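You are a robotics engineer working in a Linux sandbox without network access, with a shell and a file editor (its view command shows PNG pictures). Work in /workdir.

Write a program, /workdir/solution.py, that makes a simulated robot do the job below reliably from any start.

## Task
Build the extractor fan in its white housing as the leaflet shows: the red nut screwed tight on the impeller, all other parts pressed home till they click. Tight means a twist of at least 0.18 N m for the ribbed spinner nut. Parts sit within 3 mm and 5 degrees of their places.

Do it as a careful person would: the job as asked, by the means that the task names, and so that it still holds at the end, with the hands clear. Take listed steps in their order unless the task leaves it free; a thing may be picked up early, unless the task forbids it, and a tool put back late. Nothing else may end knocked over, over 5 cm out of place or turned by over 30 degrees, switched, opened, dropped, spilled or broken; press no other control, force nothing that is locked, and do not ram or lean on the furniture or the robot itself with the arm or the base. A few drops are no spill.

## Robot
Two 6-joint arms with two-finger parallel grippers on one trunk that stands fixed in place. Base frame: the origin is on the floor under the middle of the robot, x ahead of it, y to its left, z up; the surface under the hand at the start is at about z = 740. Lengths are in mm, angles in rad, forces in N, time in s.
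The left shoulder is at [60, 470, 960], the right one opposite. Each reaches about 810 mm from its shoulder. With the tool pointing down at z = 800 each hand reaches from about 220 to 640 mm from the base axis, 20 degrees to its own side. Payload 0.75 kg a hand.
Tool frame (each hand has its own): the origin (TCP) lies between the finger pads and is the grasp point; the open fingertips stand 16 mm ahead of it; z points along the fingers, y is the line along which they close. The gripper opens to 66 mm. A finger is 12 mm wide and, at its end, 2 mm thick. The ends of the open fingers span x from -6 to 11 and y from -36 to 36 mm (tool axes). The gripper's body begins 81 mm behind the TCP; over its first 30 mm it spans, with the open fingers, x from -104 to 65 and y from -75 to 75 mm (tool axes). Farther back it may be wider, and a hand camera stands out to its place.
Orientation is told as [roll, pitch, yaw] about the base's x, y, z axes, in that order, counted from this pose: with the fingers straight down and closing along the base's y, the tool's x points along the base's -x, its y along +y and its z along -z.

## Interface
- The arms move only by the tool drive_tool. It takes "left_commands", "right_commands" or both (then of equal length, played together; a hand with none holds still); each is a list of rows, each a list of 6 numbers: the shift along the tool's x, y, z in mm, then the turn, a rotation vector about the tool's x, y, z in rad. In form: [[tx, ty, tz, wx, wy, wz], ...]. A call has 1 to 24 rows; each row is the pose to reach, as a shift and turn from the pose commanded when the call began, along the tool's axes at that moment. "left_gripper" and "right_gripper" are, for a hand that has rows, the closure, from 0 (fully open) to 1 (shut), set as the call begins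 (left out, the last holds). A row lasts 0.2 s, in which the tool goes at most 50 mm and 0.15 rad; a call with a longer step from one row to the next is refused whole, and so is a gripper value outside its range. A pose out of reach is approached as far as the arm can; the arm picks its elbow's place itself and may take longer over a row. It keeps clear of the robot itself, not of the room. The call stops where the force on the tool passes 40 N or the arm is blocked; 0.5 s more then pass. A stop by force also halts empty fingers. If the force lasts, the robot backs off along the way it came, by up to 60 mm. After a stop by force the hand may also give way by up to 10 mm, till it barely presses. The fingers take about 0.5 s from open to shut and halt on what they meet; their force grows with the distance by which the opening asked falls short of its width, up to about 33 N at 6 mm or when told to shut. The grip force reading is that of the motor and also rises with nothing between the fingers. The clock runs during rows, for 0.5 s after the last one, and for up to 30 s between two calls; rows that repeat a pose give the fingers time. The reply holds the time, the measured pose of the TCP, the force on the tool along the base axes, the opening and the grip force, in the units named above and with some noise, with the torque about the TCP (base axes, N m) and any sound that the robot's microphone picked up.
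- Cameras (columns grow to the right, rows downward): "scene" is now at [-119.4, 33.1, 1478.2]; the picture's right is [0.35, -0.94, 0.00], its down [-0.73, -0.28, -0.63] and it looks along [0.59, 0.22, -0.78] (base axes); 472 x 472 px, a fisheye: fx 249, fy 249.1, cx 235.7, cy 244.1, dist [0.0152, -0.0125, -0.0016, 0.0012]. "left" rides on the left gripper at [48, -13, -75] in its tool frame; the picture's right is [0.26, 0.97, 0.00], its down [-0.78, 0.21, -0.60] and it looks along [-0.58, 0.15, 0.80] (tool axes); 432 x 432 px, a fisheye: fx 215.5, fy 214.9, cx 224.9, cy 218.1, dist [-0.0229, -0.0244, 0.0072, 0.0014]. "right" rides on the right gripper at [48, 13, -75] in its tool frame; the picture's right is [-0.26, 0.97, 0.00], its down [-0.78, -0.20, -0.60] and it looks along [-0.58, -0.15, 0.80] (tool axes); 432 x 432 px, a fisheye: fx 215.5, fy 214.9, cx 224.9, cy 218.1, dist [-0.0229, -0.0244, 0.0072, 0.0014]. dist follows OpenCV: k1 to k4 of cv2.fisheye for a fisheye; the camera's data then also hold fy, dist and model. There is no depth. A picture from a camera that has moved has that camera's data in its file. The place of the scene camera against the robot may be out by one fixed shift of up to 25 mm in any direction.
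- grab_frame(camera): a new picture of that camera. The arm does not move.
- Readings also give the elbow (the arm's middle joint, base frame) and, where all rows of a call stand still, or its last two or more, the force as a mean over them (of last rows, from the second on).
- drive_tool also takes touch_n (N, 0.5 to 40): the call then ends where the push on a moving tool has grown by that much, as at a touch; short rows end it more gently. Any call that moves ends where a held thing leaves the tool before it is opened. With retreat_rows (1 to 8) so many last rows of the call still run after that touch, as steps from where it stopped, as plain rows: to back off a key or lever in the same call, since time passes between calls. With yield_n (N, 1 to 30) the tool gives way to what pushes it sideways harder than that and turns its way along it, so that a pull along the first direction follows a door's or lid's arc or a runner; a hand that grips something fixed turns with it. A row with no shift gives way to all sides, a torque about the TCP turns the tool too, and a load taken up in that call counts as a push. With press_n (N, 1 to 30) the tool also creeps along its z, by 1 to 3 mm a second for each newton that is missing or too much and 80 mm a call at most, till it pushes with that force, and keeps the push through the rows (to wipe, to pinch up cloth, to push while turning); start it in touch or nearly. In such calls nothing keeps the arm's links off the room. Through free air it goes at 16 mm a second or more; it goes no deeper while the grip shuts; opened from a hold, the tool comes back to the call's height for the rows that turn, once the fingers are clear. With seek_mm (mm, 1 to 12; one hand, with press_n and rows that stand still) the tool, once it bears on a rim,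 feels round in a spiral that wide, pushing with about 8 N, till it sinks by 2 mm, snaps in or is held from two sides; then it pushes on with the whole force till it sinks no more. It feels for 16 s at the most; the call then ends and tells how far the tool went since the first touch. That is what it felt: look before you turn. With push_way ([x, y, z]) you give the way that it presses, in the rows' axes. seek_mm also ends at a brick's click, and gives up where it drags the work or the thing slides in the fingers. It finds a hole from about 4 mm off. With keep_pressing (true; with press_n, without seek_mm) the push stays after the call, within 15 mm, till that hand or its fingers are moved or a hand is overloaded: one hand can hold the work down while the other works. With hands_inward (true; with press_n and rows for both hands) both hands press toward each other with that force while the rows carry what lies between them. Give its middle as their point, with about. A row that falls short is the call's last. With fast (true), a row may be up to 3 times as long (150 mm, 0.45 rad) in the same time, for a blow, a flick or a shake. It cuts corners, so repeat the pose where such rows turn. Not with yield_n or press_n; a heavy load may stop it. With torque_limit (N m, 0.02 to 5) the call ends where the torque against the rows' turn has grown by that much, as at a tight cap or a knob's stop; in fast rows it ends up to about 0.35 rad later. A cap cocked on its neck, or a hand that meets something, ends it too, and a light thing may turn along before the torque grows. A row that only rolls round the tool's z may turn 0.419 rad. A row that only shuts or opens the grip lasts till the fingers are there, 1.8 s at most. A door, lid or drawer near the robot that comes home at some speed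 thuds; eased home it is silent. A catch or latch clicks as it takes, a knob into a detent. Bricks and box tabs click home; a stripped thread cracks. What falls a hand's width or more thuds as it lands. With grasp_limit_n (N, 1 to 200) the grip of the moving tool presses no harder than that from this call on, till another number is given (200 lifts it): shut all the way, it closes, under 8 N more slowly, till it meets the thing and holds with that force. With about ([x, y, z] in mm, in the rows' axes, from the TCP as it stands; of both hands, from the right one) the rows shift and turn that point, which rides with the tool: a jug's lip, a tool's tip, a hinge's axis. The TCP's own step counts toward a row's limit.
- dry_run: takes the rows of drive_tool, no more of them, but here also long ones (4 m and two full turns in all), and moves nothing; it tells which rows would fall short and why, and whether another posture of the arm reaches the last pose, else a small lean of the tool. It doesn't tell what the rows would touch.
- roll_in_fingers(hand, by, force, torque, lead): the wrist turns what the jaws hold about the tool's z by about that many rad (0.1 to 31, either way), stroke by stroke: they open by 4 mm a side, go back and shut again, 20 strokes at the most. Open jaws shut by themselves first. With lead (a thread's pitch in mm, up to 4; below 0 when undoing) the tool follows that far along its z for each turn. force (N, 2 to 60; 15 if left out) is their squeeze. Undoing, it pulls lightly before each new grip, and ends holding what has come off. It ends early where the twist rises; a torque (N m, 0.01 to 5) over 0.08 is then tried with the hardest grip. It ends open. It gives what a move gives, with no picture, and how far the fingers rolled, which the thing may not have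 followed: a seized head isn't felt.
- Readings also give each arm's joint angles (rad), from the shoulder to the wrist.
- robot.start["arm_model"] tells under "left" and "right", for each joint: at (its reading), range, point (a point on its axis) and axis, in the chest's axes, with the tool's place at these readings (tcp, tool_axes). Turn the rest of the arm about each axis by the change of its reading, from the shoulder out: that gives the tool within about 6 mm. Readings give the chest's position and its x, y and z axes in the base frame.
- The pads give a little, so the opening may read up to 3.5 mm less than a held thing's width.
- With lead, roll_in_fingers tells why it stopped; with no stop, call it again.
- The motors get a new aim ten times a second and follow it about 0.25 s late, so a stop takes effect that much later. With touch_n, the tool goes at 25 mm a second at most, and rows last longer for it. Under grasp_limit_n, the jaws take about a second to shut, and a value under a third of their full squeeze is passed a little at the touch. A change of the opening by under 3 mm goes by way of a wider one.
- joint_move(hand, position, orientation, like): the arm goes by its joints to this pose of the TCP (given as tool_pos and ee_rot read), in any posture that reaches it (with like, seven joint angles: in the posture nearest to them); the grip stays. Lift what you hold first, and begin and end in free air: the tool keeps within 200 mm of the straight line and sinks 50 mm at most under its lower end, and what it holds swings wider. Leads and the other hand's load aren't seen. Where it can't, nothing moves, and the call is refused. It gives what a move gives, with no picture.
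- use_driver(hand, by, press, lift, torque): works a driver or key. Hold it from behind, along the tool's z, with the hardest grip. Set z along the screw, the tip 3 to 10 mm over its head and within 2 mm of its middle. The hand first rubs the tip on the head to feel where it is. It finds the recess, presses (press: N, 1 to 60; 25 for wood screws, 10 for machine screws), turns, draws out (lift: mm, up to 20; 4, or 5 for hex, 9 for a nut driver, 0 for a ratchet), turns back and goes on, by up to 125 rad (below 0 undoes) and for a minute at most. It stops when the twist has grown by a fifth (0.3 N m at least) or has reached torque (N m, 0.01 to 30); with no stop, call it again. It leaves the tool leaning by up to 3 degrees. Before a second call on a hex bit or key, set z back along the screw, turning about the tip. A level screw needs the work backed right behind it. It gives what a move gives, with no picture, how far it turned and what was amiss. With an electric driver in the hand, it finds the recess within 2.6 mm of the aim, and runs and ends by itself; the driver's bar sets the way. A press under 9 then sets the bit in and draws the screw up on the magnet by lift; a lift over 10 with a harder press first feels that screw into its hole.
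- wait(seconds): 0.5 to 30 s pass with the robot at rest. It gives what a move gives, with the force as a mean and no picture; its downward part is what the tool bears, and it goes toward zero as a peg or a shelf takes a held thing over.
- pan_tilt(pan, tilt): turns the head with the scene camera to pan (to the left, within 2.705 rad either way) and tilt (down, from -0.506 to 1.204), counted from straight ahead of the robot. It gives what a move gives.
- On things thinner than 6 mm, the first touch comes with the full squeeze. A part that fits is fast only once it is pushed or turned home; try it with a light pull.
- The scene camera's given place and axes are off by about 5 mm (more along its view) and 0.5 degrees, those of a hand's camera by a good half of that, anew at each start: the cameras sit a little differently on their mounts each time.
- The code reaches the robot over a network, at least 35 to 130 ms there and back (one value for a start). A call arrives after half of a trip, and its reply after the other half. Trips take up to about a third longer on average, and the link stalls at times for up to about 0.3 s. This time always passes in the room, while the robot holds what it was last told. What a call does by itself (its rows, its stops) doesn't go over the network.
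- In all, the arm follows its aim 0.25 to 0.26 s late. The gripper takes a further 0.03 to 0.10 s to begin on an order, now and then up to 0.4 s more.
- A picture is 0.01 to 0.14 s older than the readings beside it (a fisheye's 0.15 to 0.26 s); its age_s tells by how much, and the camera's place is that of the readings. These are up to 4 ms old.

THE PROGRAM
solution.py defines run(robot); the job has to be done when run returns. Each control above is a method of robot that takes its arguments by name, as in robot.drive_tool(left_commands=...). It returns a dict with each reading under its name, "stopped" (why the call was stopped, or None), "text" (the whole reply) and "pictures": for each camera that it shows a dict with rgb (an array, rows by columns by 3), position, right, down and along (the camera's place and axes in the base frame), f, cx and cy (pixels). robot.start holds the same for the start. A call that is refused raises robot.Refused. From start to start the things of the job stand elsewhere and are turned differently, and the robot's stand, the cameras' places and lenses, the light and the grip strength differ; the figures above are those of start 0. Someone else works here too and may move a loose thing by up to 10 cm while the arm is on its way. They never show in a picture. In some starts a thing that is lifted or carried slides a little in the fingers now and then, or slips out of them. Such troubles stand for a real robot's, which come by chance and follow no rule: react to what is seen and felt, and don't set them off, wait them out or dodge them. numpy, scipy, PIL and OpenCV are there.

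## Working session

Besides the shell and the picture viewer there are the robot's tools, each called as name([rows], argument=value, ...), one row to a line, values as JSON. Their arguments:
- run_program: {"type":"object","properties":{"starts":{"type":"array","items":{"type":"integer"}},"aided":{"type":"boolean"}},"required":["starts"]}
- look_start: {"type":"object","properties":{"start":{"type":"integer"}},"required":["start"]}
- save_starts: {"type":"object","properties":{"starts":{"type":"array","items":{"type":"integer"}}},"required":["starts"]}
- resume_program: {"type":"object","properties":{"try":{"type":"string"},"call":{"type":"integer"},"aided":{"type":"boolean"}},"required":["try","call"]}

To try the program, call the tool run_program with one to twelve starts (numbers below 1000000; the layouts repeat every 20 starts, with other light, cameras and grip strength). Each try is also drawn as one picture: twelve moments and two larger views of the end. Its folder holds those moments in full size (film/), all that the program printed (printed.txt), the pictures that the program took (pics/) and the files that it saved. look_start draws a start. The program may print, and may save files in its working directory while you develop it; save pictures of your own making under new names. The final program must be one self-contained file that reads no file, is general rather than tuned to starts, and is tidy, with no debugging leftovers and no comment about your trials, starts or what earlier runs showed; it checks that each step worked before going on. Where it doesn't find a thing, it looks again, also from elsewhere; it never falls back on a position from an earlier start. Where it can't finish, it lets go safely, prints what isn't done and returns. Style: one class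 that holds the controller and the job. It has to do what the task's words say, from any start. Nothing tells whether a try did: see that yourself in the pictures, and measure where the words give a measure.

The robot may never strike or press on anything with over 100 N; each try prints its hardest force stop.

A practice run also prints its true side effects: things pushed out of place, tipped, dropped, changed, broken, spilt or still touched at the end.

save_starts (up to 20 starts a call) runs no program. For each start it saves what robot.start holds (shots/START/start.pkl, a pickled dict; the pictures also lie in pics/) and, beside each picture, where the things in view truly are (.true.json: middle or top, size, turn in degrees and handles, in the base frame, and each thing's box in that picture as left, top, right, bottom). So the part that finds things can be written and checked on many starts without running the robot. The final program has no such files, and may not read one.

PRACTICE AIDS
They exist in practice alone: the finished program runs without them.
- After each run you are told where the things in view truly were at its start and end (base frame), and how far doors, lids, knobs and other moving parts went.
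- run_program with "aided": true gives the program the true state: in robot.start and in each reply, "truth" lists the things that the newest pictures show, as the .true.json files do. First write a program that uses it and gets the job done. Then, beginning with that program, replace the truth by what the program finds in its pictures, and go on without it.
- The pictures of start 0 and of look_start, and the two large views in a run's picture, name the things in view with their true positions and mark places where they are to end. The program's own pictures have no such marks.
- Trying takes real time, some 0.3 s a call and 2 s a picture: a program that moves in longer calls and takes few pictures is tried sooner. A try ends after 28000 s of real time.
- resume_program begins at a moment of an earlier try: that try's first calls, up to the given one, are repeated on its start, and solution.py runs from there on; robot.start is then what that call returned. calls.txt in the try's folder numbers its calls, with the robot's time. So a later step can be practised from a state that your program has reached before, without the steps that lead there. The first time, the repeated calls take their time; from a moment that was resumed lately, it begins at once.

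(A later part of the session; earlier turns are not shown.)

```bash
cd /workdir && cat src/e_seeing.py src/g_job.py src/h_slats.py src/i_build.py
```

```text
    # ------------------------------------------------------------ seeing and calibrating

    def look(self, hand):
        """A picture from a hand at rest, with the camera's true pose and both hands as things that hide others."""
        arm = self.arms[hand]
        self.call('wait', seconds=.5)
        picture = make_picture(self.call('grab_frame', camera=hand)['pictures'][hand])
        picture.hand, picture.q = hand, arm.q.copy()
        picture.pose = self.tool(hand) @ arm.mount
        picture.blockers = [(body, T, 1.5) for body, T in self.hand_bodies(hand)[:2] + self.hand_bodies(OTHER[hand])]
        self.note('picture', picture)
        return picture

    def viewpoint(self, hand, target, distance, axes, below=0.):
        """The tool pose with these axes whose camera sees `target` from that far, `below` degrees under its axis."""
        camera = pose(axes) @ self.arms[hand].mount
        sight = rotation(np.radians(below) * axes[:, 1]) @ camera[:3, 2]
        return pose(axes, target - distance * sight - camera[:3, 3])

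    def drawn_in(self, hand, goal):
        """A pose, shifted toward the shoulder as far as the arm needs it."""
        poses = [shift(*way * unit(SHOULDER[hand] - goal[:3, 3])[:2]) @ goal for way in range(0, 200, 5)]
        return next((T for T in poses if self.reachable(hand, T)), goal)

    def sight_housing(self, picture, rough):
        """Fits the housing in a picture and keeps the camera's pose against it for the calibration."""
        T, loose = self.housing, np.array([30, 30, 30, .2, .2, .2])
        if rough:
            edges, pixels = slide_into_place(picture, HOUSING, T, 44, (-.1, -.05, 0, .05, .1), (.92, 1, 1.08))
            if pixels is None:
                return False
            T = pose_from_pixels(picture, edges.points, pixels, T, np.array([3, 3, 3, .006, .006, .006]))
        found = fit([picture], HOUSING, T, loose, (10, 7, 5, 3, 2, 2) if rough else (6, 4, 2.5, 2))
        self.note('housing', picture.hand, found.share, found.count)
        if found.share < .45 or found.count < 80:
            return False
        noise = np.linalg.inv(found.information + np.diag(loose ** -2)) + np.diag([.2] * 3 + [.001] * 3) ** 2
        self.sightings.append(Record(hand=picture.hand, q=picture.q, seen=inverse(picture.pose) @ found.pose,
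                                     whiten=np.linalg.cholesky(np.linalg.inv(noise)).T))
        return True

    def calibrate(self):
        """Fits joint offsets, camera mounts and the housing's pose to all sightings."""
        spread = np.r_[30, 30, 4, .05, np.tile([.03, .02, .04, .08, .08, .08, 2, 2, 2, .006, .006, .006], 2)]
        sagged = [self.true_angles(s.hand, s.q, 0.) for s in self.sightings]

        def unpack(x):
            housing = pose(rot_z(x[3]), x[:3] + [575, 0, TABLE + PLATE])
            return housing, {hand: (x[at:at + 6], MOUNT[hand] @ from_twist(x[at + 6:at + 12]))
                             for hand, at in zip(HANDS, (4, 16))}

        def errors(x):
            housing, arms = unpack(x)
            return np.array([s.whiten @ to_twist(inverse(forward(s.hand, q + arms[s.hand][0]) @ arms[s.hand][1] @ s.seen)
                                                 @ housing) for s, q in zip(self.sightings, sagged)])

        x, trust = np.zeros(len(spread)), np.ones(len(self.sightings))
        for turn in range(6):
            error = errors(x)
            slope = np.stack([(errors(x + nudge) - error) * 1e3 for nudge in np.diag(spread) * 1e-3], -1)
            if turn > 1:
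                trust = 1 / np.sqrt(1 + norm(error) ** 2 / 25)
            slope = (slope * trust[:, None, None]).reshape(-1, len(x))
            pull = slope.T @ (error * trust[:, None]).ravel() + x / spread
            x = x - spread * np.linalg.solve(slope.T @ slope + np.eye(len(x)), pull)
        self.housing, arms = unpack(x)
        for hand, arm in self.arms.items():
            arm.offset, arm.mount = arms[hand]
        self.note('calibrated', x[:4], np.degrees(x[4:10]), x[10:13], np.degrees(x[16:22]), x[22:25], norm(error))

    def learn_arms(self):
        """Looks at the housing from many sides with each hand, and calibrates on that."""
        views = ((40, 20, 0, 300), (5, 15, 10, 260), (40, 25, 0, 190), (75, 20, -10, 230), (40, 5, -25, 220),
                 (10, 30, 0, 170), (45, 35, 20, 210), (70, 10, 15, 190), (35, 10, 0, 170))
        for hand in HANDS:
            self.reset_aim(hand)
            self.rest(hand)
        for hand in HANDS:
            side = SIDE[hand]
            for number, (heading, lean, sway, distance) in enumerate(views):
                goal = self.viewpoint(hand, self.housing[:3, 3], distance, leaning(-side * heading, lean, side * sway))
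                goal[2, 3] = max(goal[2, 3], TABLE + PLATE + 70)
                self.follow(hand, self.way(hand, self.tool(hand), self.drawn_in(hand, goal), 35.))
                if self.sight_housing(self.look(hand), rough=number < 5):
                    self.calibrate()
            self.rest(hand)
            if sum(sighting.hand == hand for sighting in self.sightings) < 5:
                raise Setback(f'the {hand} camera did not find the housing')

    # ------------------------------------------------------------ finding things

    def model(self, name):
        return stand_model(self.stock) if name == 'stand' else MODELS[name]

    def hiders(self, ignore=()):
        """What may hide a part from a camera."""
        return [(body, T, 1.) for name, T in self.places.items() if name not in ignore
                for body in MODELS[name].bodies or [MODELS[name].hull]]

    def spot(self, pictures, name, places):
        """Searches these places on the table for a thing; notes where it stands, if the pictures leave no doubt."""
        model = self.model(name)
        for picture in pictures:
            if picture.classes is None:
                picture.blockers = picture.blockers + [(HOUSING.hull, self.housing, 3.)]
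                picture.classes = colour_classes(picture, TABLE)
        yaws = np.arange(-6, 6) * np.pi / 12 if model.period == np.pi else [0]
        for score, T in search(pictures, model, places, yaws):
            fits = [self.refine(pictures, name, T @ start, (8, 6, 4, 2.5, 1.5), rise=1.) for start in model.starts]
            found = max(fits, key=lambda option: option.count * option.share)
            self.note('spot', name, score, found.share, found.count, found.pose)
            if score > .2 and any(convincing(name, self.refine([picture], name, found.pose)) for picture in pictures):
                self.places[name] = found.pose
                return True
        return False

    def refine(self, pictures, name, T, reaches=(5, 3, 2, 1.5), rise=2.):
        """Fits a part that stands on the table."""
        model = self.model(name)
        spread = np.array([6, 6, rise, 1e-6, 1e-6, .3 if model.period else 1e-6])
        prior = pose(T[:3, :3], np.r_[T[:2, 3], TABLE])
        return fit(pictures, model, T, spread, reaches, self.hiders([name]), prior)

    def survey(self, hand, names):
        """Looks over one side of the table from above."""
        side, pictures = SIDE[hand], []
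        for place, heading, lean in (((400, 300, 1000), 10, -10), ((470, 380, 980), 10, 0), ((400, 250, 1000), 50, -10)):
            self.go(hand, pose(leaning(-side * heading, lean), np.multiply(place, [1, side, 1])), OPENING)
            pictures.append(self.look(hand))
        for name in names:
            self.spot(pictures, name, grid(np.arange(240, 880, 4.), np.arange(-100, 580, 4.) * side, TABLE))

    def look_around(self, name):
        """Looks from above for a thing about where it was last seen. Tells whether it was found."""
        place, pictures = self.places.pop(name)[:3, 3], []
        hand = min(HANDS, key=lambda option: norm(place - SHOULDER[option]) + 1e3 * bool(self.arms[option].part))
        steps = np.arange(-135, 136, 3.)
        for turn in (-15, 20):
            axes = leaning(bearing(hand, place) + turn, 5)
            self.go(hand, self.drawn_in(hand, self.viewpoint(hand, place, 300 if name == 'cover' else 240, axes, 16)),
                    OPENING)
            pictures.append(self.look(hand))
        return self.spot(pictures, name, grid(place[0] + steps, place[1] + steps, TABLE))

    def locate(self, name):
        """Finds a loose thing: near where it was, or else anywhere on the table."""
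        if name in self.places and self.look_around(name):
            return
        for hand in HANDS[::1 if name in ('motor', 'impeller', 'stand') else -1]:
            self.survey(hand, [name])
            if name in self.places:
                return
        raise Setback(f'the {name} was not found')

    def align(self, picture, blockers):
        """Corrects a picture's camera pose by what it shows of the housing, or of the cover on it."""
        model = MODELS['cover'] if 'cover' in self.seated else HOUSING
        found = fit([picture], model, self.housing, np.array([1, 1, 1, .004, .004, .004]), (5, 3, 2, 1.5), blockers)
        self.note('align', picture.hand, found.share, found.count, to_twist(inverse(self.housing) @ found.pose) * [1, 1, 1, 57, 57, 57])
        if found.count > 40:
            picture.pose = self.housing @ inverse(found.pose) @ picture.pose

    def watch(self, hand, target, busy):
        """Brings a hand to where its camera sees `target`, clear of the other hand at the poses `busy`."""
        worker = self.arms[OTHER[hand]]
        others = [(body, T) for T in busy for body in finger_bodies(OPENING) + HAND_BODIES] + self.obstacles()
        others += [(MODELS[worker.part].hull, T @ worker.held) for T in busy if worker.part]
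        views = product((170, 200, 230, 270), np.roll((60, 75, 45, 90, 30), -2 * self.setbacks), (37, 45, 30, 20))
        for distance, heading, lean in views:
            goal = self.viewpoint(hand, target, distance, leaning(-SIDE[hand] * heading, lean), 12)
            if self.reachable(hand, goal) and self.room(goal, OPENING, others) > 22:
                self.note('watch', hand, distance, heading, lean)
                self.go(hand, goal, OPENING, first=False)
                return self.bear(hand)
        self.rest(hand)

    def measure(self, name, T, cameras, spread, others=()):
        """Fits a part near pose T, or one of the `others`, in new pictures, as seen against the housing; or None."""
        model = MODELS[name]
        pictures = [self.look(camera) for camera in cameras]
        hiders = self.hiders([name, 'cover'])
        for picture in pictures:
            self.align(picture, [(model.hull, T, 2.)] + hiders)
        if 'cover' in self.seated:
            hiders += [(tooth, self.housing, 0.) for tooth in MODELS['cover'].teeth]
        spread = np.array(spread) * [1, 1, 1, 1, 1, model.period > 0]
        fits = [fit(pictures, model, guess, spread, (8, 5, 3, 2, 1.5), hiders) for guess in (T, *others)]
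        found = max(fits, key=lambda option: option.count * option.share * (1.3 if option is fits[0] else 1))
        self.note('measure', name, found.share, found.count, to_twist(inverse(T) @ found.pose) * [1, 1, 1, 57, 57, 57],
                  inverse(self.housing) @ found.pose, [int(f.count * f.share) for f in fits])
        return found.pose if convincing(name, found) else None

    def measure_held(self, hand, cameras=HANDS):
        """Finds how a part sits in the fingers, in which it may have slid or turned."""
        arm = self.arms[hand]
        self.bear(hand)
        tool = self.tool(hand)
        slat = arm.part in SLATS
        slides = [tool @ pose(rot_y(angle), TIP - rot_y(angle) @ TIP) @ arm.held for angle in (-.12, .12)]
        slides += [tool @ arm.held @ shift(y=y) for y in (-12, -6, 6, 12) if slat] + [shift(z=-6) @ tool @ arm.held]
        spread = [1, 4, 3, .06, .003, .006] if slat else [4, 4, 4, .06, .06, .06]
        found = self.measure(arm.part, tool @ arm.held, cameras, spread, slides)
        if found is not None:
            arm.held = inverse(self.tool(hand)) @ found
        return found is not None

    # ------------------------------------------------------------ the nut

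    def nut_grip(self, hand, axis, turn):
        """The tool pose around the nut on the shaft, `turn` degrees off the arm's own direction."""
        axes = leaning(bearing(hand, axis) + turn, 50)
        return pose(axes, axis + 3 * unit(axes[:, 2] * [1, 1, 0]) - axes @ TIP)

    def arc(self, hand, axis, degrees, rise=0.):
        """A path that turns the hand about a vertical line."""
        start, path = self.tool(hand), [self.arms[hand].q]
        for part in np.linspace(0, 1, int(abs(degrees) / 5.5) + 2)[1:]:
            T = shift(z=rise * part) @ turned(start, rot_z(np.radians(degrees * part)), axis)
            path.append(self.motor_angles(hand, T, path[-1]))
        return path[1:]

    def stroke(self, hand, height, torque=None):
        """Turns the nut on by one stroke, lightly or, with `torque`, firmly. Tells whether that twist was reached."""
        first, last = (-6, -36) if torque else (32, -32)
        axis = apply(self.housing @ shift(*JOBS['nut'].seat), [0, 0, height + 2])
        goal, tool = self.nut_grip(hand, axis, first), self.tool(hand)
        self.follow(hand, self.arc(hand, axis, heading_of(goal) - heading_of(tool), (goal - tool)[2, 3]))
        self.settle(hand, goal, 1.2, 1.2, .02 if torque else .04, tries=4)
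        self.bear(hand, 1., width=0, grasp_limit_n=7.5)
        if torque:
            self.bear(hand, 4.)
            self.set_jaws(hand, 0, 2, grasp_limit_n=200)
        self.follow(hand, self.arc(hand, axis, last - first), force=4. if torque else 2.,
                    **({'torque_limit': torque} if torque else {}))
        reached = 'torque' in self.stop
        self.note('stroke', torque, reached, self.arms[hand].width, apply(self.tool(hand), TIP) - axis)
        self.set_jaws(hand, 34, 1)
        return reached

    def nut_height(self, height):
        """How far the nut on the shaft still stands off the impeller."""
        seat = self.housing @ shift(*JOBS['nut'].seat)
        found = self.measure('nut', seat @ shift(z=height), HANDS, [2, 2, 3, .02, .02, 0])
        if found is None or norm((found - seat)[:2, 3]) > 3:
            self.seated.remove('nut')
            raise Setback('the nut is not on the shaft')
        self.places['nut'] = found
        return (found - seat)[2, 3]

    def start_nut(self, hand, seat):
        """Stands the held nut on the end of the shaft, with a grip so light that it finds its own way onto it."""
        self.set_jaws(hand, 0, 3, grasp_limit_n=1.5)
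        self.measure_held(hand)
        self.approach(hand, seat, 13, .5)
        for _ in range(2):
            self.lower(hand, seat, 6.5, 0, step=1.5)
        self.arms[hand].part = None
        self.set_jaws(hand, 34, 2)

    def tighten_nut(self, hand):
        """Runs the nut down the shaft with light strokes, then pulls it tight with firm ones."""
        height = self.nut_height(self.places['nut'][2, 3] - self.housing[2, 3] - JOBS['nut'].seat[2])
        for _ in range(20):
            strokes = int(np.clip(height / .25, 1, 6))
            for count in range(strokes):
                self.stroke(hand, height - .2 * count)
            before, height = height, self.nut_height(height - .2 * strokes)
            if height < .4 or (height < 1.5 and before - height < .05 * strokes):
                break
        for _ in range(2):
            self.stroke(hand, 0.)
        self.note('checkpoint', 'nutdown')
        stops = 0
        for _ in range(24):
            stops += self.stroke(hand, 0., .15 if stops < 2 else .35) or stops >= 2
            self.note('nut', _nut(self))
            if stops == 5:
                break
        height = self.nut_height(0.)
        self.lift(hand, 35)
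        if stops < 5 or height > 2 or self.cracked:
            raise Setback('the nut is not tight')

    # ------------------------------------------------------------ the slats

    def least_sway(self, hand, slat, held, elbow):
        """By how many degrees a held slat has to tip about its length for the hand to reach this place; or None."""
        for sway in sorted(range(-20, 21, 2), key=abs):
            tool = tipped(slat, sway, 0, 10) @ inverse(held)
            if all(self.reachable(hand, shift(z=z) @ tool, elbow=elbow) for z in (0, 25)):
                return sway

    def plan_slat(self, hand, name):
        """The grip on the next slat in the stand that needs the least tipping there and in the cover; or None."""
        job, options = JOBS[name], []
        notch = self.places['stand'] @ shift(NOTCHES[self.stock[0]], 0, 10)
        for lean, along, start in product(job.leans, (0, 15, 30, 49), turns(2, 2 * np.pi)):
            axes = leaning(-90, lean)
            held = inverse(pose(axes, job.corner + [0, along, 0] - axes @ TIP))
            sways = [self.least_sway(hand, notch @ start, held, .45),
                     self.least_sway(hand, self.housing @ shift(*job.seat), held, .55)]
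            goal = tipped(notch @ start, sways[0] or 0, 0, 14) @ inverse(held)
            if None not in sways and self.room(goal, 22, self.obstacles(['stand'])) > 12:
                turn = abs(wrap(heading_of(goal) + 90, 360))
                options.append((abs(sways[0]) + abs(sways[1]) + along / 12 + abs(lean - 42) / 20 + turn / 90,
                                Record(goal=goal, held=held, square=not sways[0])))
        return min(options, key=lambda option: option[0])[1] if options else None

    def fetch_slat(self, name):
        """Draws the next slat out of the stand. Gives its seat, tipped as far as the arm's reach demands."""
        hand = JOBS[name].hand
        arm = self.arms[hand]
        for _ in range(6):
            if arm.part:
                seat = self.housing @ shift(*JOBS[name].seat)
                sway = self.least_sway(hand, seat, arm.held, .55)
                return tipped(seat, 20 if sway is None else sway, 0)
            grip = 'stand' in self.places and self.plan_slat(hand, name)
            if not grip:
                self.locate('stand')
            elif self.close_in(hand, 'stand', grip.goal, 22, (80, 30, 6, 0)) is not None:
                self.bear(hand, rest=0)
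                self.set_jaws(hand, 0 if grip.square else 3.5, 4, grasp_limit_n=200)
                self.note('gripped', name, arm.width, self.tool(hand))
                self.lift(hand, 30, 8)
                self.set_jaws(hand, 0, 2)
                if 2 < arm.width < 6:
                    self.stock = self.stock[1:]
                    arm.part, arm.gripped, arm.held = name, arm.width, grip.held
        raise Setback(f'the {name} could not be picked up')

    def slat_entered(self, hand, seat):
        """Whether both ends of the held slat are down in their slots; if not, it is lifted and measured anew."""
        arm = self.arms[hand]
        found = self.measure(arm.part, self.tool(hand) @ arm.held, [OTHER[hand]], [.2, 1, 3, .06, .003, .002])
        if found is not None and apply(inverse(seat) @ found, [[0, -60, 0], [0, 60, 0]])[:, 2].max() < 11:
            return True
        self.lift(hand, 22, 5)
        self.present(hand, seat)
        return False

    # ------------------------------------------------------------ the job

    def fit_part(self, name):
        """Puts one part in and makes it fast, going on from wherever an earlier attempt left off."""
        hand = JOBS[name].hand
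        if name not in self.seated:
            seat = self.fetch_slat(name) if name in SLATS else self.fetch(name)
            self.present(hand, seat)
            if name == 'nut':
                self.start_nut(hand, seat)
                self.places[name] = shift(z=8) @ seat
            else:
                self.insert(hand, seat)
                self.release(hand)
                self.places[name] = self.housing @ shift(*JOBS[name].seat)
            self.seated.append(name)
            self.note('checkpoint', name.split()[0] + 'in')
        if name == 'nut':
            self.tighten_nut(hand)
        if name == 'impeller' or name in SLATS:
            self.measure(name, self.places[name], HANDS, [.5, 1, 5, .06, .003, .003] if name in SLATS else [3, 3, 3, .05, .05, .05])
        self.press_home(name)

    def fit_all(self):
        """Fits the parts in the leaflet's order, each with a few attempts."""
        for name in JOBS:
            self.setbacks = 0
            while name not in self.done:
                try:
                    self.fit_part(name)
                    self.done.append(name)
                    self.note('RESULT', name, self.catches)
                    self.note('checkpoint', name.split()[0])
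                except (Setback, self.robot.Refused) as reason:
                    self.note('Setback', reason)
                    self.setbacks += 1
                    if self.setbacks > 4:
                        raise
                    print(f'Trying again: {reason}.')

    def withdraw(self):
        """Sets down whatever is still held and takes both hands clear of the work."""
        for hand, arm in self.arms.items():
            with suppress(Setback, self.robot.Refused):
                if arm.part:
                    self.put_down(hand)
            with suppress(Setback, self.robot.Refused):
                self.rest(hand)

    def build(self):
        try:
            self.learn_arms()
            self.survey('right', ('cover', 'nut', 'capacitor', 'timer', 'switch'))
            self.rest('right')
            self.survey('left', ('motor', 'impeller', 'stand'))
            self.note('checkpoint', 'survey')
            self.fit_all()
            print('The fan is built.')
        except (Setback, self.robot.Refused) as reason:
            print(f'Stopped: {reason}. Not done:', ', '.join(name for name in JOBS if name not in self.done))
        self.withdraw()
```

```bash
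cd /workdir && cat src/f_handling.py dev/hooks.py dev/e14.py; cat lg.sh st.sh; ls dev runs
```

```text
    # ------------------------------------------------------------ picking up and putting down

    def plan_grip(self, hand, name, fitting):
        """The best grip on a part where it stands, and with `fitting` one that serves at its seat too; or None."""
        job, place = JOBS[name], self.places[name]
        obstacles, toward = self.obstacles([name]), bearing(hand, place[:3, 3])
        square = MODELS[name].period == np.pi
        sides, leans = [(0, job.across)], job.leans
        if not fitting:
            leans += tuple(lean for lean in (35, 50, 28, 56, 20, 62) if lean not in leans)
            sides += [(90, np.ptp(MODELS[name].hull.corners[:, 0]))] * (name in ('timer', 'switch'))
        if square:
            headings = [(toward + wrap(np.degrees(yaw_of(place)) + side - toward, 180) + turn, side, across, abs(turn))
                        for side, across in sides for turn in range(-27, 28, 3) if abs(turn) < 7 or not fitting]
        else:
            headings = [(toward + turn, 0, job.across, abs(turn) / 25) for turn in range(-90, 91, 10)]
        options = []
        for (heading, side, across, cost), (rank, lean), spare in product(headings, enumerate(leans), (34, 18)):
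            facing = pose(rot_z(np.radians(heading)), place[:3, 3])
            goal = pose(leaning(heading, lean), apply(facing, job.corner) - leaning(heading, lean) @ TIP)
            if self.reachable(hand, goal):
                grip = Record(goal=goal, across=across, width=min(across + spare, OPENING),
                              held=inverse(goal) @ (facing @ pose(rot_z(np.radians(side))) if square else place))
                room = self.room(goal, grip.width, obstacles)
                if room > 0:
                    options.append((cost + side / 4 + rank - spare / 10 - 4 * min(room, 9), grip))
        return next((grip for _, grip in sorted(options, key=lambda option: option[0])
                     if not fitting or self.seat_for(hand, name, grip.held) is not None), None)

    def pose_for(self, hand, name, held, place, ignore=()):
        """A held part's pose at a place, turned so that the arm reaches it best and has room there; or None."""
        heading = heading_of(pose(held[:3, :3].T))
        askew = heading * (MODELS[name].period == np.pi)
        for turn in sorted(range(72, -73, -12), key=lambda option: abs(wrap(option - askew, 180))):
            T = pose(rot_z(np.radians(bearing(hand, place) + turn - heading)), place)
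            if self.suits(hand, name, T @ inverse(held), ignore):
                return T

    def suits(self, hand, name, tool, ignore=()):
        """Whether the hand reaches this pose easily and can let go of the part there."""
        obstacles = self.obstacles([name, 'motor', 'impeller', *ignore])
        return (self.reachable(hand, tool, bend=.3) and self.reachable(hand, shift(z=30) @ tool)
                and self.room(tool, min(JOBS[name].across + JOBS[name].play, OPENING), obstacles) > 1)

    def seat_for(self, hand, name, held):
        """A held part's pose in the fan, or None if the hand can't put it there with this grip."""
        seat = self.housing @ shift(*JOBS[name].seat)
        if MODELS[name].period != np.pi:
            return self.pose_for(hand, name, held, seat[:3, 3], ['housing'] * (JOBS[name].seat[2] < 0))
        if self.suits(hand, name, seat @ inverse(held)):
            return seat

    def close_in(self, hand, name, goal, width, heights):
        """Takes the hand down by stages to a grip on a loose thing, with an eye on that.

        Gives the grip as corrected on the way, or None if the thing is not where it was thought to be.
        """
        planned, pictures = self.places[name], []
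        self.go(hand, shift(z=heights[0]) @ goal, OPENING)
        for height in heights[1:]:
            pictures.append(self.look(hand))
            found = self.refine(pictures, name, self.places[name], (8, 5, 3, 2, 1.5)[len(pictures) > 1:]).pose
            newest = self.refine(pictures[-1:], name, found)
            self.note('near', name, newest.share, newest.count, norm((newest.pose - found)[:3, 3]), found)
            if not convincing(name, newest) or norm((newest.pose - found)[:3, 3]) > 4:
                self.lift(hand, 70 - height)
                return self.locate(name)
            self.places[name] = found
            change = found @ inverse(planned) if MODELS[name].period == np.pi else shift(*(found - planned)[:3, 3])
            if norm((change @ goal - goal)[:3, 3]) > 12 or abs(yaw_of(change)) > .1:
                self.lift(hand, 70 - height)
                return None
            if height:
                self.move(hand, shift(z=height) @ change @ goal, width=width)
        self.settle(hand, change @ goal, across=1., along=1., turn=.017)
        return change @ goal

    def pick(self, name, hand, fitting):
        """Grips a part where it stands. Tells whether it is in the fingers."""
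        arm, grip = self.arms[hand], self.plan_grip(hand, name, fitting)
        goal = self.close_in(hand, name, grip.goal, grip.width, (70, 30, 6, 0))
        if goal is None:
            return False
        self.bear(hand, width=grip.across + 10, rest=0)
        self.set_jaws(hand, 0, 3, grasp_limit_n=200)
        self.note('gripped', name, arm.width)
        if not -5 < arm.width - grip.across < (1 if fitting else 14):
            self.set_jaws(hand, grip.width)
            self.lift(hand, 60)
            self.locate(name)
            return False
        place = self.places.pop(name)
        arm.part, arm.gripped = name, arm.width
        arm.held = inverse(self.tool(hand)) @ (goal @ grip.held if MODELS[name].period == np.pi else place)
        arm.held[1, 3] = grip.held[1, 3]
        return True

    def taker(self, name):
        """The hand that can take a part where it stands, and whether with a grip that serves at its seat; or None."""
        hand = JOBS[name].hand
        return next(((helper, fitting) for helper, fitting in ((hand, True), (hand, False), (OTHER[hand], False))
                     if name in self.places and self.plan_grip(helper, name, fitting)), None)

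    def make_room(self, name):
        """Sets aside a loose part that keeps the hands from this one."""
        for other in [part for part in JOBS if part in self.places and part not in self.seated + [name]]:
            place = self.places.pop(other)
            helps = self.taker(name)
            self.places[other] = place
            taker = helps and self.taker(other)
            if taker and self.pick(other, *taker):
                return self.put_down(taker[0])

    def fetch(self, name):
        """Takes a part in the hand that fits it, by way of a handier place if need be. Gives its seat."""
        arm = self.arms[JOBS[name].hand]
        for _ in range(8):
            seat = self.seat_for(JOBS[name].hand, name, arm.held) if arm.part == name else None
            if seat is not None:
                return seat
            for hand in HANDS:
                if self.arms[hand].part:
                    self.put_down(hand)
            if not self.taker(name):
                self.locate(name)
            taker = self.taker(name)
            if not taker:
                self.make_room(name)
            elif self.pick(name, *taker) and not taker[1]:
                self.put_down(taker[0])
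        raise Setback(f'the {name} could not be picked up')

    def release(self, hand):
        """Lets go of the held part where it is, and lifts the hand off it.

        A tipped slat is wedged in its slots and would pry the cover up if the hand's weight came off it first.
        """
        arm = self.arms[hand]
        if arm.part not in SLATS:
            self.bear(hand)
        name, arm.part = arm.part, None
        self.places[name] = self.tool(hand) @ arm.held
        self.set_jaws(hand, min(arm.gripped + JOBS[name].play, OPENING))
        self.lift(hand, 35)

    def put_down(self, hand):
        """Stands the held part on a free spot that both hands reach."""
        arm = self.arms[hand]
        size = norm(MODELS[arm.part].hull.corners[:, :2]).max()
        spots = grid((350, 380, 410), np.array([0, 40, -40, 80, -80, 140, 280]) * SIDE[hand], TABLE)
        places = (self.pose_for(hand, arm.part, arm.held, spot) for spot in spots
                  if min(distance(body, T, spot[None] + [0, 0, 10]) for body, T in self.obstacles()) > size + 40)
        place = next((place for place in places if place is not None), None)
        if place is None:
            raise Setback(f'there is no room to put the {arm.part} down')
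        self.go(hand, shift(z=25) @ place @ inverse(arm.held), speed=25)
        self.approach(hand, place, 5, within=2.)
        self.lower(hand, place, -4, 2., step=2.)
        name = arm.part
        self.release(hand)
        self.places[name] = place

    # ------------------------------------------------------------ putting in

    def offset(self, hand, seat):
        """How far the held part is shifted and turned from its seat."""
        return to_twist(inverse(seat) @ self.tool(hand) @ self.arms[hand].held)

    def step_to(self, hand, part, force=None):
        """One short move that takes the held part to a pose, bearing down with `force` if that is given."""
        arm = self.arms[hand]
        return self.follow(hand, [self.motor_angles(hand, part @ inverse(arm.held), arm.q)], force=force)

    def approach(self, hand, seat, height, within=.7, turn=.012):
        """Brings the held part down, or up, to `height` above its seat, and lines it up there."""
        arm = self.arms[hand]
        if self.offset(hand, seat)[2] > height + 9:
            self.move(hand, shift(z=height + 6) @ seat @ inverse(arm.held), speed=10)
        self.step_to(hand, shift(z=height + .4 * max(self.offset(hand, seat)[2] - height, 0)) @ seat)
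        return self.settle(hand, shift(z=height) @ seat @ inverse(arm.held), within, turn=turn, point=arm.held[:3, 3])

    def lower(self, hand, seat, until, limit, force=0., step=3.):
        """Lowers the held part toward its seat till it is at height `until`, snaps in, or bears `limit` N."""
        height, catches = self.offset(hand, seat)[2], self.catches
        for _ in range(40):
            if height < until or self.catches > catches:
                break
            moved = self.step_to(hand, shift(z=height - (step if force < 6 else 1)) @ seat, force)
            before, height = height, self.offset(hand, seat)[2]
            self.note('lower', force, self.offset(hand, seat) * [1, 1, 1, 57, 57, 57], self.arms[hand].width)
            if not moved:
                break
            if before - height < .3 * step:
                if force >= limit:
                    break
                force = min(force + max(2.5, force / 4), limit)
            elif before - height > .8 * step:
                force = max(force - 2.5, 0)
        return height

    def swung(self, hand, T, way):
        """Pose T after the arm's waist has swung it so many mm to the left."""
        return turned(T, rot_z(way / norm((T[:3, 3] - SHOULDER[hand])[:2])), SHOULDER[hand])

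    def sweep(self, hand, seat, start, until):
        """Draws the held part, bearing lightly, from `start` mm beside its seat across it, till it sinks or has passed.

        Only the waist turns for this: it is the softest joint, so the part stays where its seat catches it.
        """
        catches, aside = self.catches, self.swung(hand, seat, np.sign(start))[:3, 3] - seat[:3, 3]
        for way in np.sign(start) * np.arange(0, -22, -3):
            place = (self.tool(hand) @ self.arms[hand].held - seat)[:3, 3]
            self.note('sweep', way, place)
            if place[2] < until or place @ aside < -3 or self.catches > catches:
                break
            self.step_to(hand, shift(z=place[2] - 2) @ self.swung(hand, seat, way), 2.5)

    def present(self, hand, seat):
        """Holds the part over its seat, where both cameras measure it."""
        arm = self.arms[hand]
        height = JOBS[arm.part].hover
        hover = shift(z=height) @ seat @ inverse(arm.held)
        self.go(hand, hover, speed=25)
        self.watch(OTHER[hand], apply(seat, [0, 0, height]), [shift(z=z) @ hover for z in (-height, 0, 20, 40)])
        self.settle(hand, hover, across=2, along=3, turn=.03, tries=3)
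        if not self.measure_held(hand):
            raise Setback(f'the {arm.part} was not seen in the fingers')

    def insert(self, hand, seat):
        """Feels the held part past the rim of its seat and pushes it on: a slat most of the way, others right home."""
        name = self.arms[hand].part
        job, outward = JOBS[name], unit((seat[:3, 3] - SHOULDER[hand]) * [1, 1, 0])
        entered = job.rim - 5
        tries = ((0, 0), (0, 2), (1.3, 2), (-1.3, 2), (0, -2), (2.4, 2), (-2.4, 2))
        for out, aside in tries[name in SLATS:]:
            aim, catches = shift(*out * outward) @ seat, self.catches
            self.approach(hand, self.swung(hand, aim, aside), job.rim + 3)
            self.lower(hand, self.swung(hand, aim, aside), entered, 2.5, step=2.5)
            if aside and self.catches <= catches:
                self.sweep(hand, aim, aside, entered)
            if self.catches <= catches:
                self.lower(hand, aim, entered, min(job.limit, 8), 2.5)
            if self.catches <= catches and self.offset(hand, seat)[2] < job.rim - 1:
                self.lower(hand, aim, 4 if name in SLATS else -6, job.limit, 2.5)
            if self.offset(hand, seat)[2] < entered + (3 if self.catches > catches else 1):
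                if name not in SLATS or self.slat_entered(hand, seat):
                    return
        self.lift(hand, job.hover - self.offset(hand, seat)[2], 6)
        raise Setback(f'the {name} did not go into its seat')

    def press(self, name, limit):
        """Presses straight down on a seated part with the shut fingers till something snaps in.

        A narrow top is pressed with the sloping side of the fingertips, which needs less exact an aim.
        """
        job = JOBS[name]
        hand, narrow = 'right' if name in SLATS else job.hand, job.across < 10
        point = apply(self.housing @ shift(*job.seat), job.button)
        axes = leaning(bearing(hand, point), 55) if narrow else leaning(bearing(hand, point) + 20 * SIDE[hand], 42)
        point += narrow * (4 * unit(axes[:, 2] * [1, 1, 0]) - [0, 0, 1])
        goal, seat = pose(axes, point - axes @ TIP), pose(None, point)
        self.go(hand, shift(z=22) @ goal, 0)
        self.arms[hand].held = inverse(goal) @ seat
        self.approach(hand, seat, 5, within=1.)
        self.lower(hand, seat, -6, limit)
        self.bear(hand)
        self.lift(hand, 25)

    def press_home(self, name):
        """Presses a part, and any that may have come loose meanwhile, till all catches have been heard to take."""
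        wanted = sum(part not in ('impeller', 'nut') for part in self.seated)
        if 'cover' in self.seated:
            suspects = [name] + ['cover'] * (name != 'cover') + [part for part in SLATS if part in self.done][::-1]
        else:
            covered = ['impeller'] + ['motor'] * ('nut' in self.seated)
            suspects = [part for part in self.seated[::-1] if part not in covered]
        for limit, part in product((20., 30.), suspects):
            if self.catches < wanted:
                self.press(part, limit)
        if self.catches < wanted:
            raise Setback(f'the {name} did not click home')
        self.catches = wanted

import sys as _sys, pickle as _pickle, traceback as _tb, time as _time, base64 as _b64
np.set_printoptions(precision=2,suppress=True,linewidth=220,legacy='1.25')
_LOG=open('log.txt','w'); _PICS=[]
def _fmt(a):
    if isinstance(a,np.ndarray) and a.shape==(4,4): return 'T'+str(np.round(np.r_[a[:3,3],np.degrees(to_twist(a)[3:])],1))
    if isinstance(a,(float,np.floating)): return '%.2f'%a
    return str(a).replace('\n','')
def _state(b): return {k:v for k,v in vars(b).items() if k not in('robot','reply')}
def _note(self,*a):
    if a[0]=='picture':
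        p=a[1]; p.index=len(_PICS); _PICS.append(p); p.tools={h:self.tool(h) for h in HANDS}; p.places=dict(self.places); p.held={h:(x.part,x.held) for h,x in self.arms.items()}; a=('picture',p.index,p.hand)
    if a[0]=='checkpoint':
        self.call('wait',seconds=.5); _pickle.dump((self.robot.n,_state(self)),open('ck_%s.pkl'%a[1],'wb'))
    _LOG.write('%.1f c%d '%(self.reply['time'],getattr(self.robot,'n',0))+' '.join(_fmt(x) for x in a)+'\n'); _LOG.flush()
FanBuilder.note=_note
class _Count:
    def __init__(s,r): s._r=r; s.n=0; s.start=r.start; s.Refused=r.Refused; s.replies=[]
    def __getattr__(s,k):
        f=getattr(s._r,k)
        def g(**kw):
            r=f(**kw); s.n+=1
            s.replies.append((k,kw,{a:b for a,b in r.items() if a!='pictures'}))
            extra=[l for l in r['text'].split('\n') if not any(l.startswith(w) for w in ('left','right','time','chest','head','taken','stops so','waited'))]
            if extra: _LOG.write('   c%d !! %s\n'%(s.n,' | '.join(extra)[:300]))
            if k=='grab_frame' and r.get('truth'):
                T=r['truth']['things'] if isinstance(r['truth'],dict) else r['truth']
                now={(t['name'],*t['centre'],t['yaw'],t['tilt']) for t in T}; new=now-getattr(_Count,'seen',set()); _Count.seen=now|getattr(_Count,'seen',set())
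                if new and s.n>8: _LOG.write('   truth '+'; '.join('%s %d %d %d y%d t%d'%((t[0].replace('fan ','').replace(' module','').replace('ribbed spinner ','').replace('grille ',''),)+t[1:]) for t in sorted(new))+'\n')
            return r
        return g
def _dump(b):
    pics=[{k:(v.astype(np.uint8) if k=='rgb' else None if k=='classes' else v) for k,v in vars(p).items() if not k.startswith('_')} for p in _PICS]
    _pickle.dump(dict(pics=pics,replies=b.robot.replies,state=_state(b)),open('dump.pkl','wb'))
def run(robot):
    b=FanBuilder(_Count(robot))
    if _RESUME:
        _Count.seen={(t['name'],*t['centre'],t['yaw'],t['tilt']) for t in robot.start.get('truth') or []}
        b.robot.n,st=_pickle.loads(_b64.b64decode(_RESUME)); st.pop("sounds",0); b.__dict__.update(st); b.take_reading(robot.start)
    try: experiment(b)
    except Exception: _LOG.write(' '.join('%s:%d'%(f.name,f.lineno) for f in _tb.extract_tb(_sys.exc_info()[2]))+' Error '+repr(_sys.exc_info()[1])+'\n'); print(_tb.format_exc()[-120:])
    _LOG.flush(); _dump(b)
def _nut(b,h='right'):
    T={t['name']:t for t in b.robot.grab_frame(camera=h).get('truth') or []}
    g=lambda n:T[n]['yaw'] if n in T else float('nan')
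    n,m,i=g('ribbed spinner nut'),g('fan motor'),g('fan impeller')
    return 'n%.0f m%.0f i%.0f D%.0f z%s'%(n,m,i,(n-m+180)%360-180,T.get('ribbed spinner nut',{}).get('foot_top_z',[0])[0])
def experiment(b):
    if not _RESUME: return b.build()
    try: b.fit_all()
    except Setback as e: print('Stopped',e)
    b.withdraw()
#!/bin/bash
grep -v -E "housing (left|right)|picture|calibrated| go |align|watch${2:+|$2}" /workdir/runs/$1*/log.txt | cut -d' ' -f2- | tr -s ' ' | cut -c1-190
#!/bin/bash
for d in /workdir/runs/$1*; do echo "$(basename $d): $(grep -E "RESULT|Error|stopped in|heard: .*(pop|thud|crack)|Setback" $d/log.txt | grep -v 'torque grew' | sed -E 's/^[0-9.]+ //; s/ RESULT / /; s/ slat//; s/\(the readings.*//; s/; the comm.*//' | tr -s ' ' | cut -c1-200 | tr '\n' ';')"; done
dev:
ba.py
ba0.pkl
ba1.pkl
ba2.py
cal.py
e1.py
e10.py
e11.py
e12.py
e13.py
e14.py
e2.py
e3.py
e4.py
e5.py
e6.py
e7.py
e8.py
e9.py
ed.py
geo.py
hooks.py
kin.py
lib.py
lib0.py
names.py
rd.py
sheet.py
t1.py
t10.py
t11.py
t12.py
t13.py
t14.py
t15.py
t16.py
t17.py
t18.py
t19.py
t2.py
t20.py
t21.py
t22.py
t23.py
t3.py
t4.py
t5.py
t6.py
t7.py
t8.py
t9.py
tab.py
tr.py
vh.py
vis.py
x.py
zoom.py

runs:
002_start1
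003_start0
004_start0
004_start1
004_start2
005_start0
006_start0
007_start0
008_start0
009_start0
010_start0
011_start17
011_start2
011_start8
011_start9
012_start0
013_start0
014_start0
015_start0
016_start0
017_start0
018_start0
019_start0
020_start0
021_start0
022_start0
023_start0
024_start0
025_start0
026_start0
027_start0
028_start0
029_start0
029_start8
030_start0
031_start0
032_start0
033_start0
034_start0
035_start10
035_start11
035_start17
035_start19
035_start2
035_start4
035_start8
035_start9
036_start8
037_start1
037_start12
037_start13
037_start14
037_start3
037_start5
037_start6
037_start7
```

```bash
cd /workdir && ./lg.sh 037_start12 | sed -n '/RESULT cover/,$p' | head -70; echo ------; ./lg.sh 037_start13 | head -50
```

```text
c1505 RESULT cover 5
c1506 checkpoint cover
 truth cover 580 0 827 y-90 t0
c1509 near stand 0.59 283 0.19 T[535.3 345.3 737.6 -0. 0. -21.8]
c1512 near stand 0.58 263 0.33 T[535.3 345.1 737.6 -0. 0. -21.8]
c1515 near stand 0.32 102 0.64 T[535.2 345.1 737.6 -0. 0. -21.8]
c1522 spot stand 0.70 0.73 888 T[533.4 345.6 739.3 0. -0. -21.6]
c1526 near stand 0.63 304 0.02 T[535.5 345.4 737.4 0. 0. -21.7]
c1529 near stand 0.59 273 0.84 T[535.5 345.3 737.6 0. 0. -21.9]
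c1532 near stand 0.37 128 0.65 T[535.5 345.3 737.5 0. 0. -21.8]
c1539 spot stand 0.68 0.71 857 T[533.4 345.8 739.6 0. 0. -21.7]
c1543 near stand 0.61 294 0.35 T[535.4 345.3 737.6 0. 0. -21.7]
c1546 near stand 0.54 249 0.29 T[535.4 345.2 737.6 0. 0. -21.8]
c1549 near stand 0.42 135 0.42 T[535.5 345.5 737.7 0. 0. -21.8]
c1556 spot stand 0.70 0.72 871 T[533.3 345.6 739.3 0. -0. -21.7]
c1560 near stand 0.65 307 0.05 T[535.4 345.1 737.4 -0. 0. -21.9]
c1563 near stand 0.61 285 0.60 T[535.4 345.3 737.7 -0. 0. -21.9]
c1566 near stand 0.35 118 0.26 T[535.4 345.3 737.7 -0. 0. -21.9]
c1573 spot stand 0.70 0.70 845 T[533.4 345.7 739.5 -0. -0. -21.7]
c1577 near stand 0.62 294 0.05 T[535.2 345.5 737.5 -0. 0. -21.8]
c1580 near stand 0.54 248 0.57 T[535.3 345.5 737.6 -0. 0. -21.8]
c1583 near stand 0.42 131 0.58 T[535.4 345.7 737.7 0. 0. -21.9]
c1590 spot stand 0.70 0.69 837 T[533.3 345.8 739.6 0. 0. -21.7]
c1594 near stand 0.61 291 0.06 T[535.5 345.1 737.3 -0. 0. -21.8]
c1597 near stand 0.51 234 0.48 T[535.5 345.4 737.5 0. 0. -21.8]
c1604 spot stand 0.68 0.68 825 T[533.4 345.7 739.5 0. 0. -21.7]
c1604 Setback the first slat could not be picked up
c1608 near stand 0.63 303 0.05 T[535.1 345.2 737.3 -0. 0. -21.9]
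c1611 near stand 0.59 277 0.78 T[535.2 345.8 737.9 0. 0. -21.9]
c1614 near stand 0.35 104 0.55 T[535.3 345.7 737.8 0. 0. -21.9]
c1621 spot stand 0.70 0.70 846 T[533.1 345.7 739.6 -0. 0. -21.6]
c1625 near stand 0.59 279 0.16 T[535.4 344.9 737.3 -0. 0. -21.8]
c1628 near stand 0.57 265 0.55 T[535.3 345.1 737.6 0. 0. -21.9]
c1631 near stand 0.28 79 1.03 T[535.3 345.2 737.6 0. 0. -21.9]
c1638 spot stand 0.69 0.67 810 T[533.5 345.7 739.4 0. 0. -21.7]
c1642 near stand 0.61 291 0.16 T[535.2 345.4 737.3 0. 0. -21.8]
c1645 near stand 0.58 271 0.54 T[535.4 345.6 737.5 0. 0. -21.8]
c1648 near stand 0.28 81 0.74 T[535.5 345.5 737.5 0. 0. -21.9]
c1655 spot stand 0.67 0.68 831 T[533.3 345.4 739.5 -0. 0. -21.7]
c1659 near stand 0.61 292 0.04 T[535.5 344.9 737.3 -0. 0. -21.8]
c1662 near stand 0.58 270 0.95 T[535.4 345. 737.5 -0. 0. -21.7]
c1665 near stand 0.34 99 0.71 T[535.5 345.3 737.6 -0. 0. -21.8]
c1672 spot stand 0.66 0.66 808 T[533.4 345.6 739.4 0. 0. -21.7]
c1676 near stand 0.57 273 0.20 T[535.1 345.2 737.5 -0. 0. -21.8]
c1679 near stand 0.52 239 0.43 T[535.1 344.9 737.6 0. 0. -21.7]
c1686 spot stand 0.68 0.71 859 T[533.3 345.9 739.7 -0. 0. -21.6]
c1690 near stand 0.62 292 0.08 T[535.5 345. 737.3 -0. 0. -21.8]
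c1693 near stand 0.53 247 0.60 T[535.6 345.4 737.7 -0. 0. -21.8]
c1696 near stand 0.31 95 0.43 T[535.6 345.5 737.7 -0. 0. -21.8]
c1703 spot stand 0.67 0.68 827 T[533.4 345.6 739.5 0. 0. -21.6]
c1703 Setback the first slat could not be picked up
c1707 near stand 0.66 316 0.05 T[535.3 345.3 737.4 -0. 0. -21.9]
c1710 near stand 0.53 249 0.83 T[535.3 345.3 737.6 0. 0. -21.9]
c1713 near stand 0.30 88 1.10 T[535.4 345.4 737.6 -0. 0. -22. ]
c1720 spot stand 0.67 0.69 841 T[533.4 345.6 739.5 0. 0. -21.6]
c1724 near stand 0.64 305 0.01 T[535.3 345.3 737.5 -0. 0. -21.8]
c1727 near stand 0.57 267 0.78 T[535.2 345.1 737.6 0. 0. -21.8]
c1730 near stand 0.29 85 0.92 T[535.3 345.2 737.5 -0. 0. -21.8]
c1737 spot stand 0.67 0.71 861 T[533.4 345.7 739.2 -0. -0. -21.6]
c1741 near stand 0.58 276 0.06 T[535.3 345.3 737.4 -0. -0. -21.8]
c1744 near stand 0.55 256 0.66 T[535.2 345.1 737.5 -0. 0. -21.8]
c1747 near stand 0.38 122 1.29 T[535.3 345.1 737.5 -0. 0. -21.9]
c1754 spot stand 0.68 0.69 844 T[533.3 345.7 739.5 0. -0. -21.7]
c1758 near stand 0.62 295 0.47 T[535.1 344.9 737.3 0. 0. -21.8]
c1761 near stand 0.52 241 0.47 T[535.3 345.5 737.4 0. 0. -21.9]
c1768 spot stand 0.67 0.69 845 T[533.5 345.5 739.4 0. -0. -21.7]
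c1772 near stand 0.62 293 0.05 T[535.4 344.8 737.3 -0. 0. -21.8]
c1775 near stand 0.57 262 0.69 T[535.3 344.8 737.5 0. 0. -21.7]
c1778 near stand 0.40 118 1.05 T[535.3 344.9 737.6 -0. 0. -21.8]
c1785 spot stand 0.68 0.68 823 T[533.3 345.8 739.4 0. 0. -21.7]
------
c69 spot cover 0.98 0.69 302 T[ 539.5 -243.8 741.7 0. 0. 3.3]
c69 spot nut 1.00 0.54 30 T[ 402.3 -356.1 740.2 0. -0. 0. ]
c69 spot capacitor 0.97 0.40 17 T[ 605.7 -388.5 740.1 -0. 0. -0. ]
c69 spot timer 0.91 0.71 30 T[ 760.1 -376.2 740. -0. -0. -177.5]
c69 spot switch 0.85 0.80 35 T[ 726.8 -297.7 740.4 0. -0. 179.2]
c79 spot motor 0.19 0.21 21 T[413.3 103.5 740.2 0. 0. -0. ]
c79 spot motor 0.14 0.34 48 T[579.3 210.3 740. -0. 0. 0. ]
c79 spot motor 0.11 0.27 66 T[479.7 283.9 740. -0. 0. 0. ]
c79 spot impeller 0.93 0.76 178 T[587.6 186.4 739.9 -0. 0. 11.3]
c79 spot stand 0.74 0.77 933 T[498.7 349.4 741.9 0. 0. 24.7]
c80 checkpoint survey
c89 spot motor 0.15 0.23 9 T[562.3 96.5 740.2 0. 0. 0. ]
c89 spot motor 0.14 0.37 53 T[577.7 212.1 740.1 -0. 0. 0. ]
c89 spot motor 0.12 0.17 22 T[420.6 114.9 740. 0. -0. -0. ]
c98 spot motor 0.23 0.16 19 T[ 691.1 -297.4 739.8 0. -0. -0. ]
c98 spot motor 0.12 0.16 8 T[ 564.8 -100.2 740.1 -0. 0. -0. ]
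c98 spot motor 0.08 0.21 7 T[398.2 58.9 739.9 0. -0. -0. ]
c98 Setback the motor was not found
c107 spot motor 0.17 0.35 46 T[584.9 211. 740.1 0. -0. 0. ]
c107 spot motor 0.17 0.63 46 T[411.5 84.9 740.5 0. -0. 0. ]
c107 spot motor 0.11 0.23 33 T[520.9 391.4 739.9 -0. 0. 0. ]
c116 spot motor 0.40 0.12 7 T[ 562.2 -108.4 739.9 0. -0. -0. ]
c116 spot motor 0.25 0.13 16 T[ 692.5 -298.2 739.8 -0. -0. -0. ]
c116 spot motor 0.08 0.24 7 T[399.7 57. 740. -0. -0. 0. ]
c116 Setback the motor was not found
c125 spot motor 0.15 0.28 37 T[584. 211.3 740.1 0. 0. -0. ]
c125 spot motor 0.14 0.21 24 T[410.6 111.2 740. 0. 0. 0. ]
c125 spot motor 0.10 0.25 38 T[444.1 357. 740. 0. 0. -0. ]
c134 spot motor 0.27 0.14 18 T[ 697.6 -303.7 739.8 0. -0. 0. ]
c134 spot motor 0.19 0.19 10 T[576.8 -99.6 740.2 -0. 0. -0. ]
c134 spot motor 0.07 0.22 7 T[399.1 58.8 740. 0. -0. -0. ]
c134 Setback the motor was not found
c143 spot motor 0.14 0.34 47 T[578.4 210.4 740. 0. 0. -0. ]
c143 spot motor 0.11 0.19 23 T[410.2 109.5 740. -0. -0. 0. ]
c143 spot motor 0.11 0.22 33 T[515.2 391.6 739.8 -0. -0. 0. ]
c152 spot motor 0.33 0.26 11 T[561.4 -94.7 740.1 -0. -0. -0. ]
c152 spot motor 0.25 0.15 18 T[ 691.8 -298.2 739.8 0. -0. -0. ]
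c152 spot motor 0.08 0.38 5 T[410.9 68.9 740.1 -0. 0. 0. ]
c152 Setback the motor was not found
c161 spot motor 0.19 0.71 53 T[411.5 85. 740.4 0. -0. 0. ]
c161 spot motor 0.16 0.19 10 T[579.3 102.9 740.3 0. 0. 0. ]
c161 spot motor 0.16 0.37 48 T[586.3 212.2 740.1 0. 0. 0. ]
c170 spot motor 0.27 0.16 10 T[ 561.8 -108.8 739.9 0. -0. -0. ]
c170 spot motor 0.25 0.13 16 T[ 691.3 -299.9 739.8 0. -0. -0. ]
c170 spot motor 0.06 0.22 6 T[399.3 56.4 740.1 -0. 0. 0. ]
c170 Setback the motor was not found
```

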